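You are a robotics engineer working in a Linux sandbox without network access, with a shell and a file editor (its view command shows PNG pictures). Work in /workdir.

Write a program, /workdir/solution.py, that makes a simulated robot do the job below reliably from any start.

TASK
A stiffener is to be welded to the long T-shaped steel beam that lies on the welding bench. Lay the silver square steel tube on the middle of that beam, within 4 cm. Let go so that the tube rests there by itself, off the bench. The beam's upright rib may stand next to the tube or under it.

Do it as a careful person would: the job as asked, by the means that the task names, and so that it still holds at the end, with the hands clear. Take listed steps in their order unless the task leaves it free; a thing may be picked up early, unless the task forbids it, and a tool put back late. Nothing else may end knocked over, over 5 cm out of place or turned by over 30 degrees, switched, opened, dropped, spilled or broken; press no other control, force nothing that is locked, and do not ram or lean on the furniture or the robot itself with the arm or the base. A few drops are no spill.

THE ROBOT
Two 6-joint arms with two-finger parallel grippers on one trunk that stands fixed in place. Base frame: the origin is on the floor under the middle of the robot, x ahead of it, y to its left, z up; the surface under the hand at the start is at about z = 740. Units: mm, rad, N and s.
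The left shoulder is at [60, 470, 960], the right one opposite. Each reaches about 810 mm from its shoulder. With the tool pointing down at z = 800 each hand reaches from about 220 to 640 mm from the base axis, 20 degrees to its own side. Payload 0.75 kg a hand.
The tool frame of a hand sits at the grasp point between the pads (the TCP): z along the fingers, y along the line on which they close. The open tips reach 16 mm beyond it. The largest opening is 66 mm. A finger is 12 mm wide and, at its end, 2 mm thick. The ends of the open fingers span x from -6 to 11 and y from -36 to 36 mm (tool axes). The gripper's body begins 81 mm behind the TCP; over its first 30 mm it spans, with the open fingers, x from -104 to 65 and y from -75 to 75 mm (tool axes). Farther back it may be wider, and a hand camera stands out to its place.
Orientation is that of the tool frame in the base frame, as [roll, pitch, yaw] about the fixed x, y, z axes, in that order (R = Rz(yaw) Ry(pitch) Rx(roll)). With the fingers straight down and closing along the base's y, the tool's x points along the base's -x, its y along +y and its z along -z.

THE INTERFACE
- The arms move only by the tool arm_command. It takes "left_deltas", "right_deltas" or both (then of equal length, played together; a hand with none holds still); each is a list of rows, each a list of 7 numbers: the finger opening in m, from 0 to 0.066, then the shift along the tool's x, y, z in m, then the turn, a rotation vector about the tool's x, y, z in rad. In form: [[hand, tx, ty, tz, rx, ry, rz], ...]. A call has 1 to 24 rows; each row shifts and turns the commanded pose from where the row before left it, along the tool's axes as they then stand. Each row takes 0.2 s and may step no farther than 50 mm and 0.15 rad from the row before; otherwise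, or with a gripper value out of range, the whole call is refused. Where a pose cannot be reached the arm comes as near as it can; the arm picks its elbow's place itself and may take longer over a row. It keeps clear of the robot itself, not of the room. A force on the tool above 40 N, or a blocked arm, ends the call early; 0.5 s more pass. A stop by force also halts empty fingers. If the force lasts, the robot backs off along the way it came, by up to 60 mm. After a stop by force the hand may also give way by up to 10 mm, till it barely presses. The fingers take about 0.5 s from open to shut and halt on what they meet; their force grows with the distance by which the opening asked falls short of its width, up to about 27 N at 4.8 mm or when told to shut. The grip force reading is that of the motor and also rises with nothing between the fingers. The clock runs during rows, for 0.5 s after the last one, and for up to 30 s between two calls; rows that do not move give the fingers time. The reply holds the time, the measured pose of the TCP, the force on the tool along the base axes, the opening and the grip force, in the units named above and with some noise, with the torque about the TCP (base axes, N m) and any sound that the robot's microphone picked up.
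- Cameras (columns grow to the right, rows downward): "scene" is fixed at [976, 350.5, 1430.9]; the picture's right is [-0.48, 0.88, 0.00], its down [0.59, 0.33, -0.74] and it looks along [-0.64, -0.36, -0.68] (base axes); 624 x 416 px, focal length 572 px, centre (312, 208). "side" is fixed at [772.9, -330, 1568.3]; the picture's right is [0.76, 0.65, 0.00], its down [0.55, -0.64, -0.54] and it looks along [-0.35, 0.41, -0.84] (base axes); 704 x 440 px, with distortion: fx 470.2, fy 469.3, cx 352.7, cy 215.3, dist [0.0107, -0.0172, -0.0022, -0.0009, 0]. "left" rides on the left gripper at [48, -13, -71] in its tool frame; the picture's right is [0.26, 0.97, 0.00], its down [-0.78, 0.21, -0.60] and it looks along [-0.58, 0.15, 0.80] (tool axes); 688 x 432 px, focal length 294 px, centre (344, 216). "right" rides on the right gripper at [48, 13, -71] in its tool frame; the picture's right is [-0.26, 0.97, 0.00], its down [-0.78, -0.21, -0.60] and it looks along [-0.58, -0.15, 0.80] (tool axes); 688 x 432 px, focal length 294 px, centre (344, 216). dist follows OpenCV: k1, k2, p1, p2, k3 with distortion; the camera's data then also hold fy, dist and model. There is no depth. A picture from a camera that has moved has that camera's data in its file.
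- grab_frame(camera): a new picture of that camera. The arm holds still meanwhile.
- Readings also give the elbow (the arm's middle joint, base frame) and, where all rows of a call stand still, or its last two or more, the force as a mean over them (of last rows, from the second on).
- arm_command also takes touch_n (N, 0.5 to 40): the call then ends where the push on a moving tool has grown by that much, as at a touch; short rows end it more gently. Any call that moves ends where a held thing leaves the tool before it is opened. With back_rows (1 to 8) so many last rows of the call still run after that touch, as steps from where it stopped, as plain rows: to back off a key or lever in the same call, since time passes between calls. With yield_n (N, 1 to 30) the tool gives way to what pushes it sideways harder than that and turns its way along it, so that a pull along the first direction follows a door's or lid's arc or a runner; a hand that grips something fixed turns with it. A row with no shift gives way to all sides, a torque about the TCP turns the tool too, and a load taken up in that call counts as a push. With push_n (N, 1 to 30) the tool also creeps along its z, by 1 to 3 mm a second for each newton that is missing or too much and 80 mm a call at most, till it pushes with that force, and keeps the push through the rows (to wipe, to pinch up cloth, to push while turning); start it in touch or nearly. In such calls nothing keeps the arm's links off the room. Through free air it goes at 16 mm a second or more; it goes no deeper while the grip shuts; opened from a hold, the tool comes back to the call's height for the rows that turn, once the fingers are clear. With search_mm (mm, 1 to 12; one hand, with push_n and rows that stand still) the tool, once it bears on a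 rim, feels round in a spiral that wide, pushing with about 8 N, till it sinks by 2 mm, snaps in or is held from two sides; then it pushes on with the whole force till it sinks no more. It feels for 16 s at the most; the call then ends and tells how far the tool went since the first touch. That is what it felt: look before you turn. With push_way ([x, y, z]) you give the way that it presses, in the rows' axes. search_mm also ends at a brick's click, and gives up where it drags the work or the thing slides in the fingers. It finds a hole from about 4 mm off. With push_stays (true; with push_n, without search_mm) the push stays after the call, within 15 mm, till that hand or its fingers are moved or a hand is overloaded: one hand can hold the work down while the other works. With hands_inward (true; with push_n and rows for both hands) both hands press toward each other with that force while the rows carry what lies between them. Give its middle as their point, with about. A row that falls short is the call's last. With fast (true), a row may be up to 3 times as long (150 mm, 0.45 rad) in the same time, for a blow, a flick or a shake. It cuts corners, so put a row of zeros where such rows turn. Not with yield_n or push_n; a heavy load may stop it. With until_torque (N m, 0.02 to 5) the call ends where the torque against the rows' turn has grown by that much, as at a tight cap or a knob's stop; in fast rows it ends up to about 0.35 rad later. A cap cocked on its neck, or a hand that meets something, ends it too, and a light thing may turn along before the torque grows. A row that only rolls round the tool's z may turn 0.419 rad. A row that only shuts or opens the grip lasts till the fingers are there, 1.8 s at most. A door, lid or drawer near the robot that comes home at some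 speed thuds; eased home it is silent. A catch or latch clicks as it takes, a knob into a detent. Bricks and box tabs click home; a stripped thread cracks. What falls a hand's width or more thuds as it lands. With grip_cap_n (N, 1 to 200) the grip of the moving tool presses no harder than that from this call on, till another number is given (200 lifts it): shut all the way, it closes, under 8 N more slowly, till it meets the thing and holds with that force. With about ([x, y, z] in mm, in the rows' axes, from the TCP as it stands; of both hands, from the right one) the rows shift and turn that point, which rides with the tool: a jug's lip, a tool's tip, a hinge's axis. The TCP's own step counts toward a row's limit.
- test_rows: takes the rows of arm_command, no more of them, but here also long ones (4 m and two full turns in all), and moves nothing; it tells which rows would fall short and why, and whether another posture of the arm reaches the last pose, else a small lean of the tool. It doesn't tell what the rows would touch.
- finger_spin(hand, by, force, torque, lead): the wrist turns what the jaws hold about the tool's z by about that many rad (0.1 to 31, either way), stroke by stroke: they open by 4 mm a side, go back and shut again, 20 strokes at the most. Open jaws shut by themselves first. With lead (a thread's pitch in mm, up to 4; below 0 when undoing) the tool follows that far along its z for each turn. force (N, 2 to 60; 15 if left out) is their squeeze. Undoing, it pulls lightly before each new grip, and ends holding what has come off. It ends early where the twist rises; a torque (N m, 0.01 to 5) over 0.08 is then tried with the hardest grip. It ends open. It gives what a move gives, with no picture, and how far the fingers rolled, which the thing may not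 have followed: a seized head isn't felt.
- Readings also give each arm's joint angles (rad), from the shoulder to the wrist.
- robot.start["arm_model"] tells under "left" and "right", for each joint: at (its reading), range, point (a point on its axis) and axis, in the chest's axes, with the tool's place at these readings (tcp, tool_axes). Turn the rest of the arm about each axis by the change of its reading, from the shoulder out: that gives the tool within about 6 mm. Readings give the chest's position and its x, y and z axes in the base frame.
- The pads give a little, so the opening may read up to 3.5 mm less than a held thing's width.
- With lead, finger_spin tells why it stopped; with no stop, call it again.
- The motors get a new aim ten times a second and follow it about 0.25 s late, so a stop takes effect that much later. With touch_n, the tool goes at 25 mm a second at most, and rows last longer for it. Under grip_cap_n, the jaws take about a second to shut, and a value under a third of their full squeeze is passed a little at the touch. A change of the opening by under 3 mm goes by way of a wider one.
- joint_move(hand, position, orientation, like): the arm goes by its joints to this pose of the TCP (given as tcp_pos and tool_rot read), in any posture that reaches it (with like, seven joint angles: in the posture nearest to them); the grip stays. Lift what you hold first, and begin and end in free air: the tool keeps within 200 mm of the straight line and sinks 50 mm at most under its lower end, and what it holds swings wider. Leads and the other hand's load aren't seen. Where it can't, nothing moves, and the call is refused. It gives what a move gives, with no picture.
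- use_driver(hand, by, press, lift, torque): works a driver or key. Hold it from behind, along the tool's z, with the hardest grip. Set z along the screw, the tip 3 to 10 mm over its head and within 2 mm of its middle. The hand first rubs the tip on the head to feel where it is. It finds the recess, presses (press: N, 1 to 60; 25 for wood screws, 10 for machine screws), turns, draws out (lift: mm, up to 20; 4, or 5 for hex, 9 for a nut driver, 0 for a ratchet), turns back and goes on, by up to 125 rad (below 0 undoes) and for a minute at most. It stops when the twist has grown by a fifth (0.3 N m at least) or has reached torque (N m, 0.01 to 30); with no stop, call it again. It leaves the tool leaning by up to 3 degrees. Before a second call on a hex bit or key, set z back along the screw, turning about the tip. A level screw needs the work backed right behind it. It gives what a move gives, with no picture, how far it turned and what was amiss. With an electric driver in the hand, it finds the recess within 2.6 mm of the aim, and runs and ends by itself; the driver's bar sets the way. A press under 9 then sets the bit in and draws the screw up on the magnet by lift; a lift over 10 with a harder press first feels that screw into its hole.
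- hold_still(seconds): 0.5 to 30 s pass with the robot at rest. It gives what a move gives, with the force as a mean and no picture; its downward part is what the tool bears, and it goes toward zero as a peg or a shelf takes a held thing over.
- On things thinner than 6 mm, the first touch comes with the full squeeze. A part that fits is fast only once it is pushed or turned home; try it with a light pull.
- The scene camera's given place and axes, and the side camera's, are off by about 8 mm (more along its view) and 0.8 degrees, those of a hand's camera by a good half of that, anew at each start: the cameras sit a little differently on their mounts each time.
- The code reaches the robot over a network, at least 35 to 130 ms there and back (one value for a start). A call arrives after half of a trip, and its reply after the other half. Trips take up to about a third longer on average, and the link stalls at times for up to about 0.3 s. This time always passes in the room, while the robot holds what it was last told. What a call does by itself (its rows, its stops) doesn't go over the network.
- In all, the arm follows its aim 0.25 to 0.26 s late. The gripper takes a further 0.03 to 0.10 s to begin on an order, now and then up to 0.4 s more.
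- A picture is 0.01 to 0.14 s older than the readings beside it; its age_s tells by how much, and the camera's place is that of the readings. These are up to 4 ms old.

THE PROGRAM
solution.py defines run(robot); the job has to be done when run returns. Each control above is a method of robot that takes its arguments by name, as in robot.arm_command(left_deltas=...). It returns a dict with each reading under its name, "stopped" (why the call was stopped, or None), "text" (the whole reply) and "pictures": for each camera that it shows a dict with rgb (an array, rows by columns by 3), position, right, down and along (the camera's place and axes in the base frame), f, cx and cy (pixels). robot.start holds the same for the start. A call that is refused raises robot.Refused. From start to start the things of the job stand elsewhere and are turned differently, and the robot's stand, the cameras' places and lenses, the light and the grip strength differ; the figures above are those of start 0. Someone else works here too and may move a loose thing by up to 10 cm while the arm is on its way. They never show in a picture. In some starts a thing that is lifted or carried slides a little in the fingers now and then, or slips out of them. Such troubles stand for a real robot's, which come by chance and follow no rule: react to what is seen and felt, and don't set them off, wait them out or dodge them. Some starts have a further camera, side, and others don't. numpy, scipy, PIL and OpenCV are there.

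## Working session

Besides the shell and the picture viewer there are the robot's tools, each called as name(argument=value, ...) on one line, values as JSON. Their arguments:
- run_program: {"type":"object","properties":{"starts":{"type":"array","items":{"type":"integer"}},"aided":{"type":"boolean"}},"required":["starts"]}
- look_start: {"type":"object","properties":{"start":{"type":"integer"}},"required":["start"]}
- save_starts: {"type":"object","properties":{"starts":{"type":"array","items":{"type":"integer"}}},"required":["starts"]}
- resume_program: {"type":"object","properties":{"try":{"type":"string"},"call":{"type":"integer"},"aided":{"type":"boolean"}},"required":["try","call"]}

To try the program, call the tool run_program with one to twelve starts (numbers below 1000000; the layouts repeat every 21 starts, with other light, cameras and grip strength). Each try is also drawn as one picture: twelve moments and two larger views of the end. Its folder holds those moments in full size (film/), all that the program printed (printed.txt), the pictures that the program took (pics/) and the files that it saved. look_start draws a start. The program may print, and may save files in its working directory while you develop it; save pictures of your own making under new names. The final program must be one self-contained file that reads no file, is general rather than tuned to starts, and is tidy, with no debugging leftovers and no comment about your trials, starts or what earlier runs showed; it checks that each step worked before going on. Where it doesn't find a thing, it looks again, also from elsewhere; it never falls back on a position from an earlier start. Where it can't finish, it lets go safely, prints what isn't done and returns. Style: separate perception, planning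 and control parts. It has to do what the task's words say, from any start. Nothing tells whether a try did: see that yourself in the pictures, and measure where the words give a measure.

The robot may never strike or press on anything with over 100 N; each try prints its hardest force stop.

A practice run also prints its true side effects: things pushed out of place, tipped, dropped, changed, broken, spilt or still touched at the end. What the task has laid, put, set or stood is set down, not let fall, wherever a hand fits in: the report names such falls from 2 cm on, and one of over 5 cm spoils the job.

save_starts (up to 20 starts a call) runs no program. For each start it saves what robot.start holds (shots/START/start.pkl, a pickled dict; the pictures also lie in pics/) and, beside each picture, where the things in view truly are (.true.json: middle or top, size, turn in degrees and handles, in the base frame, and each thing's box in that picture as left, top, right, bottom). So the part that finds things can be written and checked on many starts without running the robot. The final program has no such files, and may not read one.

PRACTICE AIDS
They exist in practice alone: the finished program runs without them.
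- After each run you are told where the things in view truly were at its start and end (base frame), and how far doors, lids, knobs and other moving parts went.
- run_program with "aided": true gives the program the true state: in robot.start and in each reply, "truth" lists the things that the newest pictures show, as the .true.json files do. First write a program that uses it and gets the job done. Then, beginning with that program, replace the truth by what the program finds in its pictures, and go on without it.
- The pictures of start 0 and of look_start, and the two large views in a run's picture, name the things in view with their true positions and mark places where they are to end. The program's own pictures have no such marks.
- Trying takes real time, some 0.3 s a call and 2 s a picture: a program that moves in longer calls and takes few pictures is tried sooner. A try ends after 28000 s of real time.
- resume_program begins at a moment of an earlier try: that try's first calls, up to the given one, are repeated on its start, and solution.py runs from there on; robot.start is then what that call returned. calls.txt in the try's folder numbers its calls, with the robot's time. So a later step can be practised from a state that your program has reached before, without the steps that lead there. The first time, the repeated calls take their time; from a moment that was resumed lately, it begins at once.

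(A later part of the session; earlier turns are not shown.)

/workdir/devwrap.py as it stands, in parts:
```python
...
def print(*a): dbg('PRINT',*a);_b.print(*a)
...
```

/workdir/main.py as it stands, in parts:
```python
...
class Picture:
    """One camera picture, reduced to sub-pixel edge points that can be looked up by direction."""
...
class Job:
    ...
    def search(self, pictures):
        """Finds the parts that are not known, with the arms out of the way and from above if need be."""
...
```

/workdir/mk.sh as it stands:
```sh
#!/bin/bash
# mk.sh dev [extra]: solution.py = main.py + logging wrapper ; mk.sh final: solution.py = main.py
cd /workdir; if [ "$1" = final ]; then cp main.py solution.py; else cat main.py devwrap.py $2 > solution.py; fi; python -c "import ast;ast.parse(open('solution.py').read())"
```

run_program(starts=[101,102,103,104,105,106,107,108,109,110,111,112])

```text
start 101: the program ran to its end; ended at 70 s after 41 calls; force stops 0; side effects: none; picture: runs/013_start101/film.png
truly, at the start (base frame, mm): box tube middle [340.0, 100.0, 760.0], turned -70.0 degrees; tee beam middle [460.0, 0.0, 763.0], turned -90.0 degrees; gas nozzle middle [608.0, 281.0, 756.0], turned 50.0 degrees; wire brush middle [550.0, -229.0, 754.0], turned 94.0 degrees; bright steel plate middle [600.0, 40.0, 743.0], turned -90.0 degrees; torch trigger middle [576.0, 450.0, 756.0], turned to -0.0 degrees (shut 0.0, open 11.0); welding torch middle [574.0, 445.0, 756.0], turned 50.0 degrees; dark steel plate middle [651.0, 40.0, 743.0], turned -90.0 degrees; chipping hammer middle [732.0, 255.0, 753.0], turned 88.0 degrees
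truly, at the end (base frame, mm): box tube middle [440.0, -9.0, 766.0], turned -90.0 degrees; tee beam middle [463.0, -2.0, 763.0], turned -90.0 degrees; bright steel plate middle [600.0, 40.0, 743.0], turned -90.0 degrees; gas nozzle middle [608.0, 281.0, 756.0], turned 50.0 degrees; dark steel plate middle [651.0, 40.0, 743.0], turned -90.0 degrees; chipping hammer middle [732.0, 255.0, 753.0], turned 88.0 degrees; wire brush middle [550.0, -229.0, 754.0], turned 94.0 degrees; torch trigger middle [576.0, 450.0, 756.0], turned to -0.0 degrees (shut 0.0, open 11.0); welding torch middle [574.0, 445.0, 756.0], turned 50.0 degrees
truly, parts that move: torch trigger turns from 0 (shut) to 11 (open) degrees: -0 at the start, -0 to -0 on the way, -0 at the end; right bench drawer slides from 0 (shut) to 360 (open) mm: 0 at the start, 0 to 0 on the way, 0 at the end
Done: the tube rests on the flange, 22 mm beside the rib's middle and 6 mm along from the beam's middle.

start 102: the program ran to its end; ended at 71 s after 41 calls; force stops 0; side effects: none; picture: runs/013_start102/film.png
truly, at the start (base frame, mm): box tube middle [290.0, 50.0, 760.0], turned -70.0 degrees; tee beam middle [410.0, -50.0, 763.0], turned -90.0 degrees; gas nozzle middle [558.0, 231.0, 756.0], turned 50.0 degrees; torch trigger middle [526.0, 400.0, 756.0], turned to -0.0 degrees (shut 0.0, open 11.0); welding torch middle [524.0, 394.0, 756.0], turned 50.0 degrees; wire brush middle [500.0, -279.0, 754.0], turned 94.0 degrees; bright steel plate middle [550.0, -10.0, 743.0], turned -90.0 degrees; chipping hammer middle [682.0, 205.0, 753.0], turned 88.0 degrees; dark steel plate middle [601.0, -10.0, 743.0], turned -90.0 degrees
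truly, at the end (base frame, mm): box tube middle [389.0, -48.0, 766.0], turned -90.0 degrees; tee beam middle [412.0, -49.0, 763.0], turned -90.0 degrees; wire brush middle [500.0, -279.0, 754.0], turned 94.0 degrees; bright steel plate middle [550.0, -10.0, 743.0], turned -90.0 degrees; dark steel plate middle [601.0, -10.0, 743.0], turned -90.0 degrees; thick steel plate middle [650.0, -310.0, 745.0], turned -93.0 degrees; welding torch middle [524.0, 394.0, 756.0], turned 50.0 degrees; torch trigger middle [526.0, 400.0, 756.0], turned to -0.0 degrees (shut 0.0, open 11.0); gas nozzle middle [558.0, 231.0, 756.0], turned 50.0 degrees
truly, parts that move: torch trigger turns from 0 (shut) to 11 (open) degrees: -0 at the start, -0 to -0 on the way, -0 at the end
Done: the tube rests on the flange, 20 mm beside the rib's middle and 0 mm along from the beam's middle.

start 103: the program ran to its end; ended at 71 s after 39 calls; force stops 0; side effects: none; picture: runs/013_start103/film.png
truly, at the start (base frame, mm): box tube middle [290.0, 50.0, 760.0], turned -70.0 degrees; tee beam middle [410.0, -50.0, 763.0], turned -90.0 degrees; wire brush middle [500.0, -279.0, 754.0], turned 94.0 degrees; bright steel plate middle [550.0, -10.0, 743.0], turned -90.0 degrees; dark steel plate middle [601.0, -10.0, 743.0], turned -90.0 degrees; thick steel plate middle [650.0, -310.0, 745.0], turned -93.0 degrees; gas nozzle middle [558.0, 231.0, 756.0], turned 50.0 degrees; torch trigger middle [526.0, 400.0, 756.0], turned to -0.0 degrees (shut 0.0, open 11.0); welding torch middle [524.0, 394.0, 756.0], turned 50.0 degrees; chipping hammer middle [682.0, 205.0, 753.0], turned 88.0 degrees
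truly, at the end (base frame, mm): box tube middle [388.0, -49.0, 766.0], turned -90.0 degrees; tee beam middle [411.0, -49.0, 763.0], turned -90.0 degrees; wire brush middle [500.0, -279.0, 754.0], turned 94.0 degrees; bright steel plate middle [550.0, -10.0, 743.0], turned -90.0 degrees; dark steel plate middle [601.0, -10.0, 743.0], turned -90.0 degrees; thick steel plate middle [650.0, -310.0, 745.0], turned -93.0 degrees; welding torch middle [524.0, 394.0, 756.0], turned 50.0 degrees; torch trigger middle [526.0, 400.0, 756.0], turned to -0.0 degrees (shut 0.0, open 11.0); gas nozzle middle [558.0, 231.0, 756.0], turned 50.0 degrees
truly, parts that move: torch trigger turns from 0 (shut) to 11 (open) degrees: -0 at the start, -0 to -0 on the way, -0 at the end
Done: the tube rests on the flange, 23 mm beside the rib's middle and 4 mm along from the beam's middle.

start 104: the program ran to its end; ended at 190 s after 128 calls; force stops 0; side effects: none; picture: runs/013_start104/film.png
truly, at the start (base frame, mm): box tube middle [290.0, 50.0, 760.0], turned -70.0 degrees; tee beam middle [410.0, -50.0, 763.0], turned -90.0 degrees; wire brush middle [500.0, -279.0, 754.0], turned 94.0 degrees; gas nozzle middle [558.0, 231.0, 756.0], turned 50.0 degrees; bright steel plate middle [550.0, -10.0, 743.0], turned -90.0 degrees; torch trigger middle [526.0, 400.0, 756.0], turned to -0.0 degrees (shut 0.0, open 11.0); welding torch middle [524.0, 394.0, 756.0], turned 50.0 degrees; dark steel plate middle [601.0, -10.0, 743.0], turned -90.0 degrees; chipping hammer middle [682.0, 205.0, 753.0], turned 88.0 degrees; thick steel plate middle [650.0, -310.0, 745.0], turned -93.0 degrees
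truly, at the end (base frame, mm): box tube middle [389.0, -44.0, 766.0], turned -90.0 degrees; tee beam middle [412.0, -49.0, 763.0], turned -90.0 degrees; bright steel plate middle [550.0, -10.0, 743.0], turned -90.0 degrees; gas nozzle middle [558.0, 231.0, 756.0], turned 50.0 degrees; dark steel plate middle [601.0, -10.0, 743.0], turned -90.0 degrees; chipping hammer middle [682.0, 205.0, 753.0], turned 88.0 degrees; wire brush middle [500.0, -279.0, 754.0], turned 94.0 degrees; torch trigger middle [526.0, 400.0, 756.0], turned to -0.0 degrees (shut 0.0, open 11.0); welding torch middle [524.0, 394.0, 756.0], turned 50.0 degrees
truly, parts that move: torch trigger turns from 0 (shut) to 11 (open) degrees: -0 at the start, -0 to -0 on the way, -0 at the end
Setback: the hand camera does not bear out the tube and the beam
Setback: the hand camera does not bear out the tube and the beam
Setback: the hand camera does not bear out the tube and the beam
Setback: the hand camera does not bear out the tube and the beam
Setback: the hand camera does not bear out the tube and the beam
Done: the tube rests on the flange, 23 mm beside the rib's middle and 11 mm along from the beam's middle.

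start 105: the program ran to its end; ended at 67 s after 40 calls; force stops 1, the hardest at 40 N; side effects: none; picture: runs/013_start105/film.png
truly, at the start (base frame, mm): box tube middle [390.0, 150.0, 760.0], turned -70.0 degrees; tee beam middle [510.0, 50.0, 763.0], turned -90.0 degrees; gas nozzle middle [658.0, 331.0, 756.0], turned 50.0 degrees; welding torch middle [624.0, 494.0, 756.0], turned 50.0 degrees; torch trigger middle [626.0, 500.0, 756.0], turned to -0.0 degrees (shut 0.0, open 11.0); wire brush middle [600.0, -179.0, 754.0], turned 94.0 degrees; right bench drawer middle [402.0, 32.0, 638.0], slid to 0.0 (shut 0.0, open 360.0); bright steel plate middle [650.0, 90.0, 743.0], turned -90.0 degrees; chipping hammer middle [782.0, 305.0, 753.0], turned 88.0 degrees; dark steel plate middle [701.0, 90.0, 743.0], turned -90.0 degrees
truly, at the end (base frame, mm): box tube middle [490.0, 42.0, 766.0], turned -90.0 degrees; tee beam middle [513.0, 48.0, 763.0], turned -90.0 degrees; bright steel plate middle [650.0, 90.0, 743.0], turned -90.0 degrees; gas nozzle middle [658.0, 331.0, 756.0], turned 50.0 degrees; dark steel plate middle [701.0, 90.0, 743.0], turned -90.0 degrees; right bench drawer middle [402.0, 32.0, 638.0], slid to 0.0 (shut 0.0, open 360.0); chipping hammer middle [782.0, 305.0, 753.0], turned 88.0 degrees; torch trigger middle [626.0, 500.0, 756.0], turned to -0.0 degrees (shut 0.0, open 11.0); wire brush middle [600.0, -179.0, 754.0], turned 94.0 degrees; welding torch middle [624.0, 494.0, 756.0], turned 50.0 degrees
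truly, parts that move: torch trigger turns from 0 (shut) to 11 (open) degrees: -0 at the start, -0 to -0 on the way, -0 at the end; right bench drawer slides from 0 (shut) to 360 (open) mm: 0 at the start, 0 to 0 on the way, 0 at the end
Done: the tube rests on the flange, 24 mm beside the rib's middle and 6 mm along from the beam's middle.

start 106: the program ran to its end; ended at 72 s after 39 calls; force stops 0; side effects: none; picture: runs/013_start106/film.png
truly, at the start (base frame, mm): box tube middle [290.0, 100.0, 760.0], turned -70.0 degrees; tee beam middle [410.0, 0.0, 763.0], turned -90.0 degrees; gas nozzle middle [558.0, 281.0, 756.0], turned 50.0 degrees; bright steel plate middle [550.0, 40.0, 743.0], turned -90.0 degrees; wire brush middle [500.0, -229.0, 754.0], turned 94.0 degrees; torch trigger middle [526.0, 450.0, 756.0], turned to -0.0 degrees (shut 0.0, open 11.0); dark steel plate middle [601.0, 40.0, 743.0], turned -90.0 degrees; welding torch middle [524.0, 445.0, 756.0], turned 50.0 degrees; chipping hammer middle [682.0, 255.0, 753.0], turned 88.0 degrees
truly, at the end (base frame, mm): box tube middle [389.0, -4.0, 766.0], turned -90.0 degrees; tee beam middle [412.0, -1.0, 763.0], turned -90.0 degrees; bright steel plate middle [550.0, 40.0, 743.0], turned -90.0 degrees; gas nozzle middle [558.0, 281.0, 756.0], turned 50.0 degrees; dark steel plate middle [601.0, 40.0, 743.0], turned -90.0 degrees; chipping hammer middle [682.0, 255.0, 753.0], turned 88.0 degrees; wire brush middle [500.0, -229.0, 754.0], turned 94.0 degrees; torch trigger middle [526.0, 450.0, 756.0], turned to -0.0 degrees (shut 0.0, open 11.0); welding torch middle [524.0, 445.0, 756.0], turned 50.0 degrees
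truly, parts that move: torch trigger turns from 0 (shut) to 11 (open) degrees: -0 at the start, -0 to -0 on the way, -0 at the end
Done: the tube rests on the flange, 22 mm beside the rib's middle and 4 mm along from the beam's middle.

start 107: the program ran to its end; ended at 79 s after 44 calls; force stops 1, the hardest at 40 N; side effects: none; picture: runs/013_start107/film.png
truly, at the start (base frame, mm): box tube middle [340.0, 100.0, 760.0], turned -70.0 degrees; tee beam middle [460.0, 0.0, 763.0], turned -90.0 degrees; wire brush middle [550.0, -229.0, 754.0], turned 94.0 degrees; gas nozzle middle [608.0, 281.0, 756.0], turned 50.0 degrees; bright steel plate middle [600.0, 40.0, 743.0], turned -90.0 degrees; welding torch middle [574.0, 444.0, 756.0], turned 50.0 degrees; torch trigger middle [576.0, 450.0, 756.0], turned to -0.0 degrees (shut 0.0, open 11.0); dark steel plate middle [651.0, 40.0, 743.0], turned -90.0 degrees; thick steel plate middle [700.0, -260.0, 745.0], turned -93.0 degrees; chipping hammer middle [732.0, 255.0, 753.0], turned 88.0 degrees
truly, at the end (base frame, mm): box tube middle [439.0, -9.0, 766.0], turned -90.0 degrees; tee beam middle [462.0, -2.0, 763.0], turned -90.0 degrees; bright steel plate middle [600.0, 40.0, 743.0], turned -90.0 degrees; gas nozzle middle [608.0, 281.0, 756.0], turned 50.0 degrees; dark steel plate middle [651.0, 40.0, 743.0], turned -90.0 degrees; chipping hammer middle [732.0, 255.0, 753.0], turned 88.0 degrees; wire brush middle [550.0, -229.0, 754.0], turned 94.0 degrees; torch trigger middle [576.0, 450.0, 756.0], turned to -0.0 degrees (shut 0.0, open 11.0); welding torch middle [574.0, 444.0, 756.0], turned 50.0 degrees
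truly, parts that move: torch trigger turns from 0 (shut) to 11 (open) degrees: -0 at the start, -0 to -0 on the way, -0 at the end; right bench drawer slides from 0 (shut) to 360 (open) mm: 0 at the start, 0 to 0 on the way, 0 at the end
Setback: the tube does not come to rest at the height of the flange
Done: the tube rests on the flange, 21 mm beside the rib's middle and 6 mm along from the beam's middle.

start 108: the program ran to its end; ended at 68 s after 41 calls; force stops 0; side effects: none; picture: runs/013_start108/film.png
truly, at the start (base frame, mm): box tube middle [390.0, 150.0, 760.0], turned -70.0 degrees; tee beam middle [510.0, 50.0, 763.0], turned -90.0 degrees; wire brush middle [600.0, -179.0, 754.0], turned 94.0 degrees; gas nozzle middle [658.0, 331.0, 756.0], turned 50.0 degrees; bright steel plate middle [650.0, 90.0, 743.0], turned -90.0 degrees; dark steel plate middle [701.0, 90.0, 743.0], turned -90.0 degrees; welding torch middle [624.0, 494.0, 756.0], turned 50.0 degrees
truly, at the end (base frame, mm): box tube middle [491.0, 46.0, 766.0], turned -90.0 degrees; tee beam middle [514.0, 48.0, 763.0], turned -90.0 degrees; bright steel plate middle [650.0, 90.0, 743.0], turned -90.0 degrees; gas nozzle middle [658.0, 331.0, 756.0], turned 50.0 degrees; dark steel plate middle [701.0, 90.0, 743.0], turned -90.0 degrees; chipping hammer middle [782.0, 305.0, 753.0], turned 88.0 degrees; welding torch middle [624.0, 494.0, 756.0], turned 50.0 degrees; wire brush middle [600.0, -179.0, 754.0], turned 94.0 degrees
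truly, parts that move: right bench drawer slides from 0 (shut) to 360 (open) mm: 0 at the start, 0 to 0 on the way, 0 at the end
Done: the tube rests on the flange, 22 mm beside the rib's middle and 5 mm along from the beam's middle.

start 109: the program ran to its end; ended at 70 s after 39 calls; force stops 0; side effects: none; picture: runs/013_start109/film.png
truly, at the start (base frame, mm): box tube middle [290.0, 100.0, 760.0], turned -70.0 degrees; tee beam middle [410.0, 0.0, 763.0], turned -90.0 degrees; wire brush middle [500.0, -229.0, 754.0], turned 94.0 degrees; bright steel plate middle [550.0, 40.0, 743.0], turned -90.0 degrees; gas nozzle middle [558.0, 281.0, 756.0], turned 50.0 degrees; dark steel plate middle [601.0, 40.0, 743.0], turned -90.0 degrees; thick steel plate middle [650.0, -260.0, 745.0], turned -93.0 degrees
truly, at the end (base frame, mm): box tube middle [389.0, -6.0, 766.0], turned -90.0 degrees; tee beam middle [412.0, -2.0, 763.0], turned -90.0 degrees; bright steel plate middle [550.0, 40.0, 743.0], turned -90.0 degrees; gas nozzle middle [558.0, 281.0, 756.0], turned 50.0 degrees; dark steel plate middle [601.0, 40.0, 743.0], turned -90.0 degrees; chipping hammer middle [682.0, 255.0, 753.0], turned 88.0 degrees; wire brush middle [500.0, -229.0, 754.0], turned 94.0 degrees; welding torch middle [524.0, 444.0, 756.0], turned 50.0 degrees
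truly, parts that move: torch trigger turns from 0 (shut) to 11 (open) degrees: -0 at the start, -0 to -0 on the way, -0 at the end
Done: the tube rests on the flange, 21 mm beside the rib's middle and 3 mm along from the beam's middle.

start 110: the program ran to its end; ended at 67 s after 39 calls; force stops 0; side effects: none; picture: runs/013_start110/film.png
truly, at the start (base frame, mm): box tube middle [290.0, 50.0, 760.0], turned -70.0 degrees; tee beam middle [410.0, -50.0, 763.0], turned -90.0 degrees; wire brush middle [500.0, -279.0, 754.0], turned 94.0 degrees; gas nozzle middle [558.0, 231.0, 756.0], turned 50.0 degrees; bright steel plate middle [550.0, -10.0, 743.0], turned -90.0 degrees; thick steel plate middle [650.0, -310.0, 745.0], turned -93.0 degrees; dark steel plate middle [601.0, -10.0, 743.0], turned -90.0 degrees; torch trigger middle [526.0, 400.0, 756.0], turned to -0.0 degrees (shut 0.0, open 11.0); welding torch middle [524.0, 394.0, 756.0], turned 50.0 degrees; chipping hammer middle [682.0, 205.0, 753.0], turned 88.0 degrees
truly, at the end (base frame, mm): box tube middle [389.0, -45.0, 766.0], turned -90.0 degrees; tee beam middle [412.0, -49.0, 763.0], turned -90.0 degrees; wire brush middle [500.0, -279.0, 754.0], turned 94.0 degrees; bright steel plate middle [550.0, -10.0, 743.0], turned -90.0 degrees; dark steel plate middle [601.0, -10.0, 743.0], turned -90.0 degrees; thick steel plate middle [650.0, -310.0, 745.0], turned -93.0 degrees; welding torch middle [524.0, 394.0, 756.0], turned 50.0 degrees; torch trigger middle [526.0, 400.0, 756.0], turned to -0.0 degrees (shut 0.0, open 11.0); gas nozzle middle [558.0, 231.0, 756.0], turned 50.0 degrees
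truly, parts that move: torch trigger turns from 0 (shut) to 11 (open) degrees: -0 at the start, -0 to -0 on the way, -0 at the end
Done: the tube rests on the flange, 21 mm beside the rib's middle and 6 mm along from the beam's middle.

start 111: the program ran to its end; ended at 71 s after 41 calls; force stops 0; side effects: none; picture: runs/013_start111/film.png
truly, at the start (base frame, mm): box tube middle [390.0, 150.0, 760.0], turned -70.0 degrees; tee beam middle [510.0, 50.0, 763.0], turned -90.0 degrees; right bench drawer middle [402.0, 32.0, 638.0], slid to 0.0 (shut 0.0, open 360.0); wire brush middle [600.0, -179.0, 754.0], turned 94.0 degrees; gas nozzle middle [658.0, 331.0, 756.0], turned 50.0 degrees; bright steel plate middle [650.0, 90.0, 743.0], turned -90.0 degrees
truly, at the end (base frame, mm): box tube middle [490.0, 39.0, 766.0], turned -90.0 degrees; tee beam middle [513.0, 49.0, 763.0], turned -90.0 degrees; bright steel plate middle [650.0, 90.0, 743.0], turned -90.0 degrees; gas nozzle middle [658.0, 331.0, 756.0], turned 50.0 degrees; dark steel plate middle [701.0, 90.0, 743.0], turned -90.0 degrees; chipping hammer middle [782.0, 305.0, 753.0], turned 88.0 degrees; wire brush middle [600.0, -179.0, 754.0], turned 94.0 degrees; torch trigger middle [626.0, 500.0, 756.0], turned to -0.0 degrees (shut 0.0, open 11.0); welding torch middle [624.0, 495.0, 756.0], turned 50.0 degrees
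truly, parts that move: right bench drawer slides from 0 (shut) to 360 (open) mm: 0 at the start, 0 to 0 on the way, 0 at the end; torch trigger turns from 0 (shut) to 11 (open) degrees: -0 at the start, -0 to -0 on the way, -0 at the end
Done: the tube rests on the flange, 22 mm beside the rib's middle and 7 mm along from the beam's middle.

start 112: the program ran to its end; ended at 67 s after 41 calls; force stops 0; side effects: none; picture: runs/013_start112/film.png
truly, at the start (base frame, mm): box tube middle [290.0, 100.0, 760.0], turned -70.0 degrees; tee beam middle [410.0, 0.0, 763.0], turned -90.0 degrees; wire brush middle [500.0, -229.0, 754.0], turned 94.0 degrees; gas nozzle middle [558.0, 281.0, 756.0], turned 50.0 degrees; bright steel plate middle [550.0, 40.0, 743.0], turned -90.0 degrees; dark steel plate middle [601.0, 40.0, 743.0], turned -90.0 degrees; welding torch middle [524.0, 445.0, 756.0], turned 50.0 degrees; chipping hammer middle [682.0, 255.0, 753.0], turned 88.0 degrees; thick steel plate middle [650.0, -260.0, 745.0], turned -93.0 degrees
truly, at the end (base frame, mm): box tube middle [388.0, -7.0, 766.0], turned -90.0 degrees; tee beam middle [411.0, -1.0, 763.0], turned -90.0 degrees; bright steel plate middle [550.0, 40.0, 743.0], turned -90.0 degrees; dark steel plate middle [601.0, 40.0, 743.0], turned -90.0 degrees; chipping hammer middle [682.0, 255.0, 753.0], turned 88.0 degrees; wire brush middle [500.0, -229.0, 754.0], turned 94.0 degrees; welding torch middle [524.0, 445.0, 756.0], turned 50.0 degrees
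truly, parts that move: torch trigger turns from 0 (shut) to 11 (open) degrees: -0 at the start, -0 to -0 on the way, -0 at the end
Done: the tube rests on the flange, 22 mm beside the rib's middle and 6 mm along from the beam's middle.
```

```bash
cd /workdir; cut -c1-230 runs/013_start104/out.txt | head -60; ls runs/013_start104/pics | head -30
```

```text
   find ['scene', 'right', 'left', 'side'] True 73.2[b0.71/508] 74.7[b0.79/455] 71.5[b0.84/382] 47.3[b0.65/393] 7.2[t0.54/85] 0.0[t0.00/0] 0.0[t0.00/0] 6.7[t0.66/80] along 101.0 out 119.6 skew 19.7 z 760.0
   hand ('right', 10)
   13.6 l park<take_position<survey    [ 300.  330. 1080.] miss [-2.6  1.2  2. ] F [10. -7.  4.] w 66.2 
   18.0 r take_position<survey         [335.2 -84.4 967.4] miss [ 0.  -0.9 -6.4] F [-11. -15.  -5.] w 66.0 
   track scene still 75.6[b0.73/508] 75.7[b0.72/508] along 100.9 out 119.6 skew 19.7 z 760.0
   track side still 42.4[b0.62/388] 47.5[b0.66/384] along 100.7 out 119.6 skew 19.7 z 760.0
   track right still 59.2[t0.59/106 b0.80/290] 61.2[t0.65/106 b0.79/290] 61.4[t0.65/106 b0.79/290] along 100.6 out 119.4 skew 19.4 z 760.0
   24.2 r line_up<pick                 [289.8  47.1 816. ] miss [ 2.5 -0.7 -0.5] F [-10. -18.   2.] w 66.0 
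   track right still 40.0[t0.69/124 b0.78/150] 42.7[t0.72/123 b0.80/150] 43.0[t0.72/123 b0.80/150] along 100.7 out 119.6 skew 19.5 z 760.0
   26.7 r come_down<pick               [293.3  43.1 795.8] miss [-0.8  0.1 -0.9] F [2. 5. 5.] w 66.0 
   27.9 r come_down<pick               [293.3  43.1 785.8] miss [1.  0.8 1.3] F [ -8. -16.   4.] w 66.0 
   track right still 20.2[t0.70/144] 20.0[t0.70/145] along 100.7 out 119.6 skew 19.5 z 760.0
   30.1 opening 0 -> 40.1
   31.3 r carry                        [294.5  45.1 805.8] miss [ 0.1 -1.5 -2.7] F [ -1.  -0. -15.] w 40.1 
   track right still 39.6[t0.72/127 b0.78/126] 40.0[t0.72/128 b0.78/126] 39.8[t0.72/127 b0.78/126] along 100.7 out 118.2 skew 19.6 z 776.2 grip [-1.2 -0.1 20. ] 10.3
   34.7 r carry                        [327.2 -56.3 805.7] miss [0.7 1.7 4.6] F [ 12.  16. -12.] w 40.1 
   35.5 r carry                        [327.2 -56.3 805.7] miss [-0.4 -1.   1.7] F [-10. -12.  -1.] w 40.1 
   track right still 44.4[t0.71/127 b0.74/178] 47.2[t0.72/128 b0.70/189] 50.5[t0.72/127 b0.72/232] along -0.8 out 88.4 skew 1.4 z 783.4 grip [-0.7 -0.1 20. ] 10.4
   track scene still 76.3[b0.73/508] 77.0[b0.73/508] along -0.8 out 88.4 skew 1.4 z 783.4 grip [-0.7 -0.1 20. ] 10.4
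   track side still 29.4[b0.57/330] 33.9[b0.60/328] along -0.8 out 88.5 skew 1.4 z 783.4 grip [-0.7 -0.1 20. ] 10.4
   40.5 r move_over_flange<carry       [374.4 -55.2 802.5] miss [-1.1  0.9 -2.2] F [-14. -13.  -2.] w 40.1 
   track right still 63.4[t0.76/126 b0.82/243] 63.2[t0.76/126 b0.82/243] 64.1[t0.76/126 b0.82/242] along 0.1 out 40.8 skew -0.4 z 777.1 grip [-0.7 -0.1 19.8] 10.5
   43.3 r lower_onto<set_down          [373.1 -54.  781.8] miss [3.4 2.2 8.9] F [ 2.  2. 10.] w 40.1 
   44.4 r set_down                     [381.1 -54.1 788.8] miss [-0.9  2.4  2.7] F [-12. -11.   1.] w 40.1 
   track right still 62.1[t0.71/127 b0.83/240] 62.6[t0.72/127 b0.83/240] 62.0[t0.71/127 b0.82/241] along 2.6 out 33.9 skew 0.2 z 767.8 grip [-0.3 -0.1 19.9] 10.5
   46.9 r lower_onto<set_down          [380.3 -50.8 782.3] miss [ 0.1 -0.4  9. ] F [-21. -24.  12.] w 39.9 
   48.9 opening 44 -> 44.9
   50.5 r rise<open_and_rise           [379.4 -50.4 827.6] miss [ 0.5 -0.5  1.7] F [-2. -1. -8.] w 44.9 
   51.5 opening 66 -> 65.9
   52.8 r line_up<push                 [373.3 -52.2 839.1] miss [ 0.8 -0.3  0.6] F [11. 15. -5.] w 65.9 
   track right still 50.1[t0.70/129 b0.75/222] 50.6[t0.70/129 b0.74/222] 49.8[t0.70/129 b0.74/222] along 1.7 out 35.6 skew -0.7 z 766.0
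   56.7 r come_down<push               [374.2 -55.1 808.2] miss [-0.5  0.2 -2.8] F [ -8. -14.   4.] w 65.9 
   57.7 r come_down<push               [374.2 -55.1 798.2] miss [-0.7  0.3 -0.9] F [ -8. -11.   4.] w 65.9 
   60.3 r push                         [402.8 -55.3 798.2] miss [-4.4  1.2 -0.1] F [-15. -15.   4.] w 66.1 
   61.5 r push                         [387.8 -55.2 798.2] miss [1.7 0.2 4.4] F [11. 14. -6.] w 66.0 
   63.0 r rise<push                    [389.5 -55.  838.6] miss [-0.1 -0.2  0.6] F [-1. -2. -9.] w 66.0 
   hand ('right', 10)
   65.2 r take_position<survey         [ 391.3 -194.4  973.5] miss [-0.4  1.3  3.3] F [-2.  0. -9.] w 66.0 
   track scene still 70.9[b0.72/484] 72.0[b0.72/484] along 0.5 out 23.7 skew -0.7 z 766.0
   track side moved 43.4[b0.64/362] 46.8[b0.71/331] along -56.2 out 23.4 skew -0.8 z 766.0
   track right still 45.4[t0.56/74 b0.75/234] 39.9[t0.62/67 b0.76/257] 43.2[t0.57/74 b0.74/244] along -55.2 out 21.0 skew 0.4 z 765.9
   hand ('right', 10)
   70.6 r take_position<survey         [ 389.9 -191.1  978.5] miss [ 0.8 -0.2 -5.2] F [-14.  -8.  -5.] w 66.0 
   track scene moved 56.8[b0.64/484] 71.3[b0.72/484] along 1.2 out 21.4 skew 0.4 z 765.9
   track side moved 43.7[b0.64/372] 47.9[b0.68/353] along -48.4 out 21.1 skew 0.3 z 765.9
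   track right still 42.7[t0.54/73 b0.76/233] 46.4[t0.65/71 b0.76/238] 42.9[t0.56/73 b0.76/235] along -47.6 out 20.8 skew 0.4 z 765.9
   hand ('right', 10)
   75.4 r take_position<survey         [ 391.1 -192.6  978.8] miss [-1.3 -0.4  4.9] F [13. 11.  2.] w 66.0 
   track scene moved 58.9[b0.65/484] 71.4[b0.73/484] along 2.5 out 21.2 skew 0.5 z 765.9
   track side moved 44.6[b0.64/372] 48.6[b0.71/340] along -51.8 out 21.0 skew 0.4 z 765.9
   track right moved 41.8[t0.55/73 b0.76/221] 45.4[t0.69/70 b0.76/225] 43.8[t0.60/73 b0.73/237] along -33.9 out 20.8 skew 0.4 z 765.9
   hand ('right', 10)
   81.2 r take_position<survey         [ 391.4 -176.7  979.3] miss [ 0.8 -1.8 -4.9] F [-13. -10.  -5.] w 66.0 
   track scene moved 56.1[b0.64/484] 70.3[b0.72/484] along 19.9 out 21.1 skew 0.5 z 765.9
   track side moved 43.5[b0.64/372] 47.3[b0.67/353] along -31.7 out 20.8 skew 0.4 z 765.9
   track right still 46.3[t0.69/73 b0.77/225] 46.6[t0.68/73 b0.77/225] 46.2[t0.69/73 b0.76/225] along -31.8 out 20.7 skew 0.4 z 765.9
PRINT Setback: the hand camera does not bear out the tube and the beam
   hand ('right', 10)
   86.5 r take_position<survey         [ 391.5 -177.9  979.5] miss [1.  0.6 3.7] F [-1. -1. -8.] w 66.0 
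   track scene moved 56.9[b0.64/484] 69.9[b0.72/484] along 20.2 out 21.0 skew 0.5 z 765.9
000_left.json
000_left.png
000_right.json
000_right.png
000_scene.json
000_scene.png
000_side.json
000_side.png
004_scene.json
004_scene.png
005_side.json
005_side.png
006_right.json
006_right.png
009_right.json
009_right.png
012_right.json
012_right.png
016_right.json
016_right.png
020_right.json
020_right.png
021_scene.json
021_scene.png
022_side.json
022_side.png
024_right.json
024_right.png
028_right.json
028_right.png
```

```bash
cd /workdir && cut -c1-230 runs/013_start107/out.txt
```

```text
   find ['scene', 'right', 'left', 'side'] True 69.7[b0.74/451] 87.8[b0.78/531] 62.3[b0.77/386] 54.5[b0.75/344] 9.5[t0.67/73] 4.1[t0.83/25] 0.0[t0.00/0] 9.2[t0.70/84] along 100.2 out 120.4 skew 20.3 z 760.0
   hand ('left', 14)
   12.8 r park<take_position<survey    [ 300. -330. 1080.] miss [-3.4 -2.3  1.7] F [10.  7.  5.] w 65.9 
   16.1 l take_position<survey         [293.  235.5 967.7] miss [0.7 2.4 3.4] F [ 12. -10.   2.] w 65.9 
   track scene still 72.1[b0.76/452] 73.1[b0.76/452] along 100.3 out 120.4 skew 20.2 z 760.0
   track side still 49.4[b0.75/338] 51.7[b0.74/340] along 100.4 out 120.5 skew 20.1 z 760.0
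   track left still 90.2[t0.68/110 b0.76/464] 88.7[t0.68/109 b0.76/464] 87.9[t0.68/109 b0.75/464] along 100.1 out 120.2 skew 19.9 z 760.0
   22.3 l line_up<pick                 [343.3 102.8 812.9] miss [ -1.9   2.9 -10.6] F [-9. 12.  4.] w 65.9 
   23.1 l line_up<pick                 [343.3 102.8 812.9] miss [ 1.1 -2.   2.1] F [ 10. -14.  -7.] w 65.9 
   track left still 85.1[t0.78/111 b0.81/376] 86.2[t0.80/110 b0.82/377] 85.0[t0.77/111 b0.81/377] along 100.1 out 120.2 skew 19.9 z 760.0
   27.3 l come_down<pick               [341.7 101.4 785.6] miss [-0.4  1.5 -2.4] F [ 3. -4.  6.] w 65.9 
   28.3 l come_down<pick               [341.7 101.4 775.6] miss [-2.4  1.3 -0.9] F [1. 1. 6.] w 65.9 
   track left still 23.6[t0.78/142] 21.7[t0.74/142] along 100.1 out 120.2 skew 19.9 z 760.0
   31.0 opening 0 -> 39.8
   32.2 l carry                        [339.  102.1 793.5] miss [-0.7 -1.5  0.1] F [  2.  -2. -14.] w 39.8 
   track left still 53.3[t0.82/122 b0.78/209] 52.6[t0.80/120 b0.77/197] 54.7[t0.82/122 b0.77/197] along 97.9 out 123.4 skew 19.8 z 780.6 grip [ 1.8  0.1 16.6] 13.5
   36.7 l carry                        [377.1   2.4 792.1] miss [-0.9  0.5 -2.1] F [-16.  20.  -1.] w 39.8 
   track left still 55.1[t0.84/120 b0.73/225] 51.0[t0.84/119 b0.79/168] 51.8[t0.84/120 b0.78/173] along -0.2 out 91.9 skew 0.4 z 781.4 grip [ 1.4  0.1 16.5] 13.4
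   track scene still 75.5[b0.78/452] 75.8[b0.78/452] along -0.1 out 91.9 skew 0.4 z 781.4 grip [ 1.4  0.1 16.5] 13.4
   track side still 29.6[b0.62/272] 30.5[b0.62/273] along -0.1 out 91.9 skew 0.4 z 781.4 grip [ 1.4  0.1 16.5] 13.4
   43.2 l move_over_flange<carry       [426.4   2.6 787.3] miss [-0.7  0.2 -0.5] F [-20.  23.  -2.] w 39.8 
   track left still 55.7[t0.65/119 b0.82/228] 58.2[t0.72/123 b0.82/228] 56.6[t0.65/119 b0.83/227] along -0.4 out 40.5 skew -0.9 z 779.2 grip [ 1.6  0.1 16.4] 13.5
   46.6 l lower_onto<set_down          [425.1   2.8 766.4] miss [ 1.9 -3.3 13.2] F [-2.  2. 15.] w 39.8 
PRINT Setback: the tube does not come to rest at the height of the flange
   STOP stopped in row 3 (left hand): the force on the tool passed its limit at 40 N (the readings are from after the stop); the commanded pose is now the measured one
   47.8 l lower_onto<let_go            [427.2  -0.8 760.4] miss [-0.3 -2.5 19. ] F [ 4. -6.  1.] w 39.8 
   50.5 opening 44 -> 44.8
   52.1 l rise<open_and_rise           [425.5  -4.7 815.9] miss [-0.5 -2.2  5.1] F [ 7. -8. -7.] w 44.8 
   52.9 l rise<let_go                  [425.   -6.9 823. ] miss [-0.6  0.8 -1.8] F [ 0. -0. -9.] w 44.8 
   53.7 opening 66 -> 65.9
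   hand ('left', 10)
   55.8 l take_position<survey         [425.8 134.8 963. ] miss [-0.6 -2.6  4.6] F [ 16. -15.   2.] w 65.9 
   track scene still 70.8[b0.78/431] 71.9[b0.78/431] along -4.7 out 41.5 skew 0.5 z 763.0
   track side still 46.8[b0.78/280] 47.1[b0.78/280] along -4.8 out 41.5 skew 0.5 z 763.0
   track left still 58.9[t0.77/117 b0.78/245] 57.1[t0.79/118 b0.78/245] 59.2[t0.77/117 b0.78/245] along -6.7 out 38.0 skew -0.0 z 764.8
   62.9 l line_up<push                 [419.1  -6.3 828.8] miss [-0.3  3.3 -3.5] F [-12.  19.   3.] w 65.9 
   track left still 66.8[t0.73/144 b0.83/250] 66.5[t0.73/144 b0.83/250] 67.0[t0.72/144 b0.83/250] along -7.1 out 37.8 skew 0.0 z 764.2
   65.5 l line_up<push                 [422.1  -8.9 831.9] miss [ 1.6 -1.  -0.3] F [-12.  20.   2.] w 65.9 
   track left still 57.0[t0.77/130 b0.75/230] 59.0[t0.77/129 b0.75/242] 59.5[t0.78/129 b0.75/242] along -7.1 out 37.8 skew 0.0 z 764.0
   68.8 l come_down<push               [421.5  -9.4 805.6] miss [ 1.  -0.2  0. ] F [ 4. -5.  5.] w 65.9 
   70.0 l come_down<push               [421.5  -9.4 795.6] miss [-1.5 -0.2 -0.8] F [-2.  1.  4.] w 65.9 
   72.9 l push                         [452.4  -9.4 795.6] miss [-5.8 -1.5 -0.4] F [-19.  22.   5.] w 66.0 
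   73.9 l push                         [437.4  -9.4 795.6] miss [ 0.9 -0.1 -0.1] F [ 16. -23.  -6.] w 65.9 
   75.7 l rise<push                    [438.3  -9.5 831.5] miss [-1.1  0.6 -1.1] F [-1.  4. -8.] w 65.9 
   hand ('left', 10)
   77.8 l take_position<survey         [443.2 129.9 969. ] miss [-0.4 -3.   5.1] F [ -1.   1. -10.] w 65.9 
   track scene still 70.5[b0.77/430] 70.5[b0.77/430] along -6.8 out 23.1 skew 0.0 z 764.0
   track side still 51.1[b0.79/301] 50.9[b0.78/301] along -7.0 out 23.1 skew 0.0 z 764.0
   track left still 45.7[t0.75/59 b0.74/203] 41.8[t0.77/61 b0.74/208] 41.9[t0.77/61 b0.74/207] along -6.0 out 21.4 skew 0.7 z 764.1
PRINT Done: the tube rests on the flange, 21 mm beside the rib's middle and 6 mm along from the beam's middle.
```

```bash
cd /workdir && ls runs/013_start104/pics | grep png | tr '\n' ' '; sed -n 60,200p runs/013_start104/out.txt | cut -c1-150 | tail -22; cat mont.py
```

```text
000_left.png 000_right.png 000_scene.png 000_side.png 004_scene.png 005_side.png 006_right.png 009_right.png 012_right.png 016_right.png 020_right.png 021_scene.png 022_side.png 024_right.png 028_right.png 036_right.png 045_scene.png 046_side.png 047_right.png 050_scene.png 051_side.png 052_right.png 054_scene.png 055_side.png 056_right.png 059_scene.png 060_side.png 061_right.png 064_scene.png 065_side.png 066_right.png 069_scene.png 070_side.png 071_right.png 074_scene.png 075_side.png 076_right.png 079_scene.png 080_side.png 081_right.png 083_scene.png 084_side.png 085_right.png 087_scene.png 088_side.png 089_right.png 091_scene.png 092_side.png 093_right.png 095_scene.png 096_side.png 097_right.png 099_scene.png 100_side.png 101_right.png 103_scene.png 104_side.png 105_right.png 107_scene.png 108_side.png 109_right.png 111_scene.png 112_side.png 113_right.png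 115_scene.png 116_side.png 117_right.png 119_scene.png 120_side.png 121_right.png 123_scene.png 124_side.png 125_right.png 127_scene.png 128_side.png 129_right.png 131_scene.png 132_side.png 133_right.png 137_scene.png 138_side.png 139_left.png 141_scene.png 142_side.png 143_left.png   168.2 r take_position<survey         [ 393.5 -180.8  980.6] miss [ 1.3 -0.6  7.1] F [10.  7. -1.] w 66.0 
   track scene moved 54.5[b0.62/485] 70.3[b0.72/484] along 28.3 out 20.5 skew 0.4 z 766.0
   track side moved 44.4[b0.64/371] 49.0[b0.68/353] along -21.4 out 20.2 skew 0.3 z 766.0
   track right still 43.9[t0.68/72 b0.77/219] 45.9[t0.73/72 b0.78/220] 43.7[t0.74/72 b0.73/223] along -17.8 out 20.1 skew 0.3 z 766.0
PRINT Setback: the hand camera does not bear out the tube and the beam
   hand ('right', 10)
  172.9 r take_position<survey         [ 393.5 -180.   981.9] miss [-0.9 -1.3 -6.7] F [-10.  -8.  -3.] w 66.0 
   track scene moved 58.5[b0.65/484] 70.8[b0.72/484] along 28.9 out 20.6 skew 0.4 z 766.0
   track side still 43.1[b0.63/372] 46.1[b0.67/359] along 28.8 out 20.5 skew 0.4 z 766.0
   track right still 44.7[t0.72/73 b0.73/225] 45.4[t0.76/73 b0.74/226] 44.7[t0.72/73 b0.73/231] along 28.9 out 20.4 skew 0.4 z 766.0
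   hand ('left', 10)
  180.4 r park<take_position<survey    [ 300. -330. 1080.] miss [-2.   1.1  3.8] F [10.  6.  6.] w 66.0 
  184.1 l take_position<survey         [389.8 113.8 972.3] miss [  1.4  -0.  -10.8] F [-12.  11.  -4.] w 66.2 
   track scene still 72.3[b0.73/484] 72.0[b0.72/484] along 29.0 out 20.4 skew 0.4 z 766.0
   track side still 53.7[b0.74/349] 54.1[b0.74/349] along 28.9 out 20.4 skew 0.4 z 766.0
   track left moved 48.7[t0.80/64 b0.75/251] 57.5[t0.81/95 b0.77/247] 49.7[t0.70/95 b0.78/249] along 9.9 out 22.8 skew 0.0 z 766.0
   hand ('left', 10)
  188.9 l take_position<survey         [389.   89.5 975.6] miss [-1.   0.1 -0.9] F [-10.  12.  -2.] w 66.2 
   track scene still 72.5[b0.73/484] 72.3[b0.73/484] along 9.9 out 22.8 skew 0.0 z 766.0
   track side still 53.7[b0.74/350] 53.5[b0.74/349] along 9.9 out 22.8 skew 0.0 z 766.0
   track left still 51.4[t0.77/104 b0.75/218] 52.1[t0.77/104 b0.75/218] 51.6[t0.77/104 b0.75/218] along 11.5 out 23.0 skew -0.1 z 766.1
PRINT Done: the tube rests on the flange, 23 mm beside the rib's middle and 11 mm along from the beam's middle.
import sys,cv2,numpy as np,os
out=sys.argv[1];cols=int(sys.argv[2]);sc=float(sys.argv[3]);fs=sys.argv[4:]
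ims=[]
for f in fs:
    im=cv2.imread(f);c=np.zeros((440,704,3),np.uint8)
    if im.shape[0]>440 or im.shape[1]>704:
        k=min(440/im.shape[0],704/im.shape[1]);im=cv2.resize(im,None,fx=k,fy=k,interpolation=cv2.INTER_AREA)
    c[:im.shape[0],:im.shape[1]]=im[:440,:704]
    c=cv2.resize(c,None,fx=sc,fy=sc,interpolation=cv2.INTER_AREA if sc<1 else cv2.INTER_CUBIC)
    cv2.putText(c,f[-34:],(5,c.shape[0]-8),0,0.5,(0,255,0),1);ims.append(c)
while len(ims)%cols: ims.append(np.zeros_like(ims[0]))
cv2.imwrite(out,np.vstack([np.hstack(ims[i:i+cols]) for i in range(0,len(ims),cols)]))
```

```bash
cd /workdir && python mont.py /tmp/m.png 2 1.0 runs/013_start104/pics/{000_side,046_side,045_scene,047_right}.png
```

```text
(no output)
```

View /tmp/m.png

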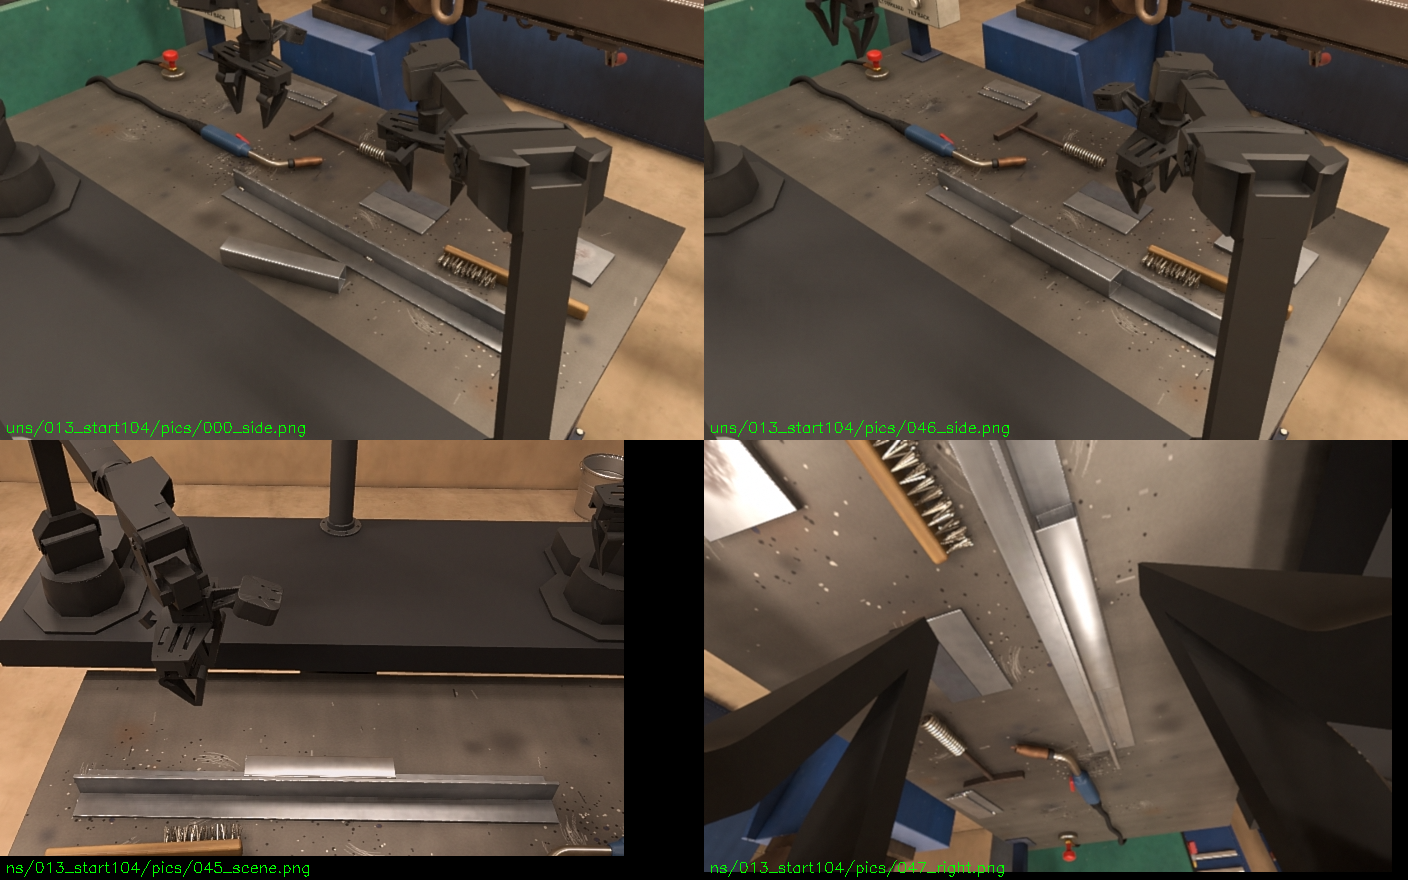

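```bash
cd /workdir && cp main.py main_v4.py && cat > x_rec.py <<'EOF'

# test: records the top-level calls of Scene for offline replay
import io as _io
_R=[];_depth=[0]
_pi=Picture.__init__
def _pin(self,name,data):
    _pi(self,name,data);d=dict(data);d['rgb']=cv2.imencode('.png',np.ascontiguousarray(data['rgb']))[1];self.raw=('picture',name,d)
Picture.__init__=_pin
def _enc(a):
    if isinstance(a,Picture): return a.raw
    if isinstance(a,Shape): return ('shape',a.name)
    if isinstance(a,Pose): return ('pose',a.p.copy(),a.R.copy())
    if isinstance(a,(list,tuple)): return ('list',[_enc(x) for x in a])
    return ('value',a)
def _wrap(name):
    f=getattr(Scene,name)
    def g(self,*a,**k):
        if _depth[0]==0:
            fr=sys._getframe(1);n=[]
            while fr and fr.f_code.co_name!='run': n.append(fr.f_code.co_name);fr=fr.f_back
            _R.append((name,[_enc(x) for x in a],{q:_enc(v) for q,v in k.items()},n,copy.deepcopy(_T)))
        _depth[0]+=1
        try: return f(self,*a,**k)
        finally: _depth[0]-=1
    setattr(Scene,name,g)
for _n in ('calibrate','find_missing','track','note_move','note_contact','take','release','disturb','nudge','doubt'): _wrap(_n)
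_run=run
def run(robot):
    for t in robot.start.get('truth',[]): _T[t['name']]=t
    try: _run(robot)
    finally: _pk.dump(({k:v for k,v in robot.start.items() if k!='pictures'},_R),open('rec.pkl','wb'))
EOF
./mk.sh dev x_rec.py; nproc; grep -h "lower_onto<set_down" runs/01[0-3]*/out.txt | python -c "
import sys,re
v=[float(re.search(r'miss \[\s*\S+\s+\S+\s+([-\d.]+)',l)[1]) for l in sys.stdin]
import numpy as np;print(np.sort(v))"
```

```text
2
[ 3.2  3.6  4.1  4.2  4.6  4.9  5.2  5.7  5.8  5.9  6.   6.   6.5  6.5
  6.5  6.8  6.8  6.9  6.9  7.1  7.3  7.3  7.5  7.6  7.6  7.7  7.7  7.8
  7.8  7.8  7.9  8.   8.2  8.2  8.4  8.5  8.5  8.5  8.6  8.6  8.6  8.7
  8.8  8.8  8.9  8.9  8.9  9.   9.   9.1  9.1  9.2  9.3  9.4  9.4  9.5
  9.6  9.7  9.9 10.2 10.5 10.5 10.7 10.9 11.3 13.2]
```

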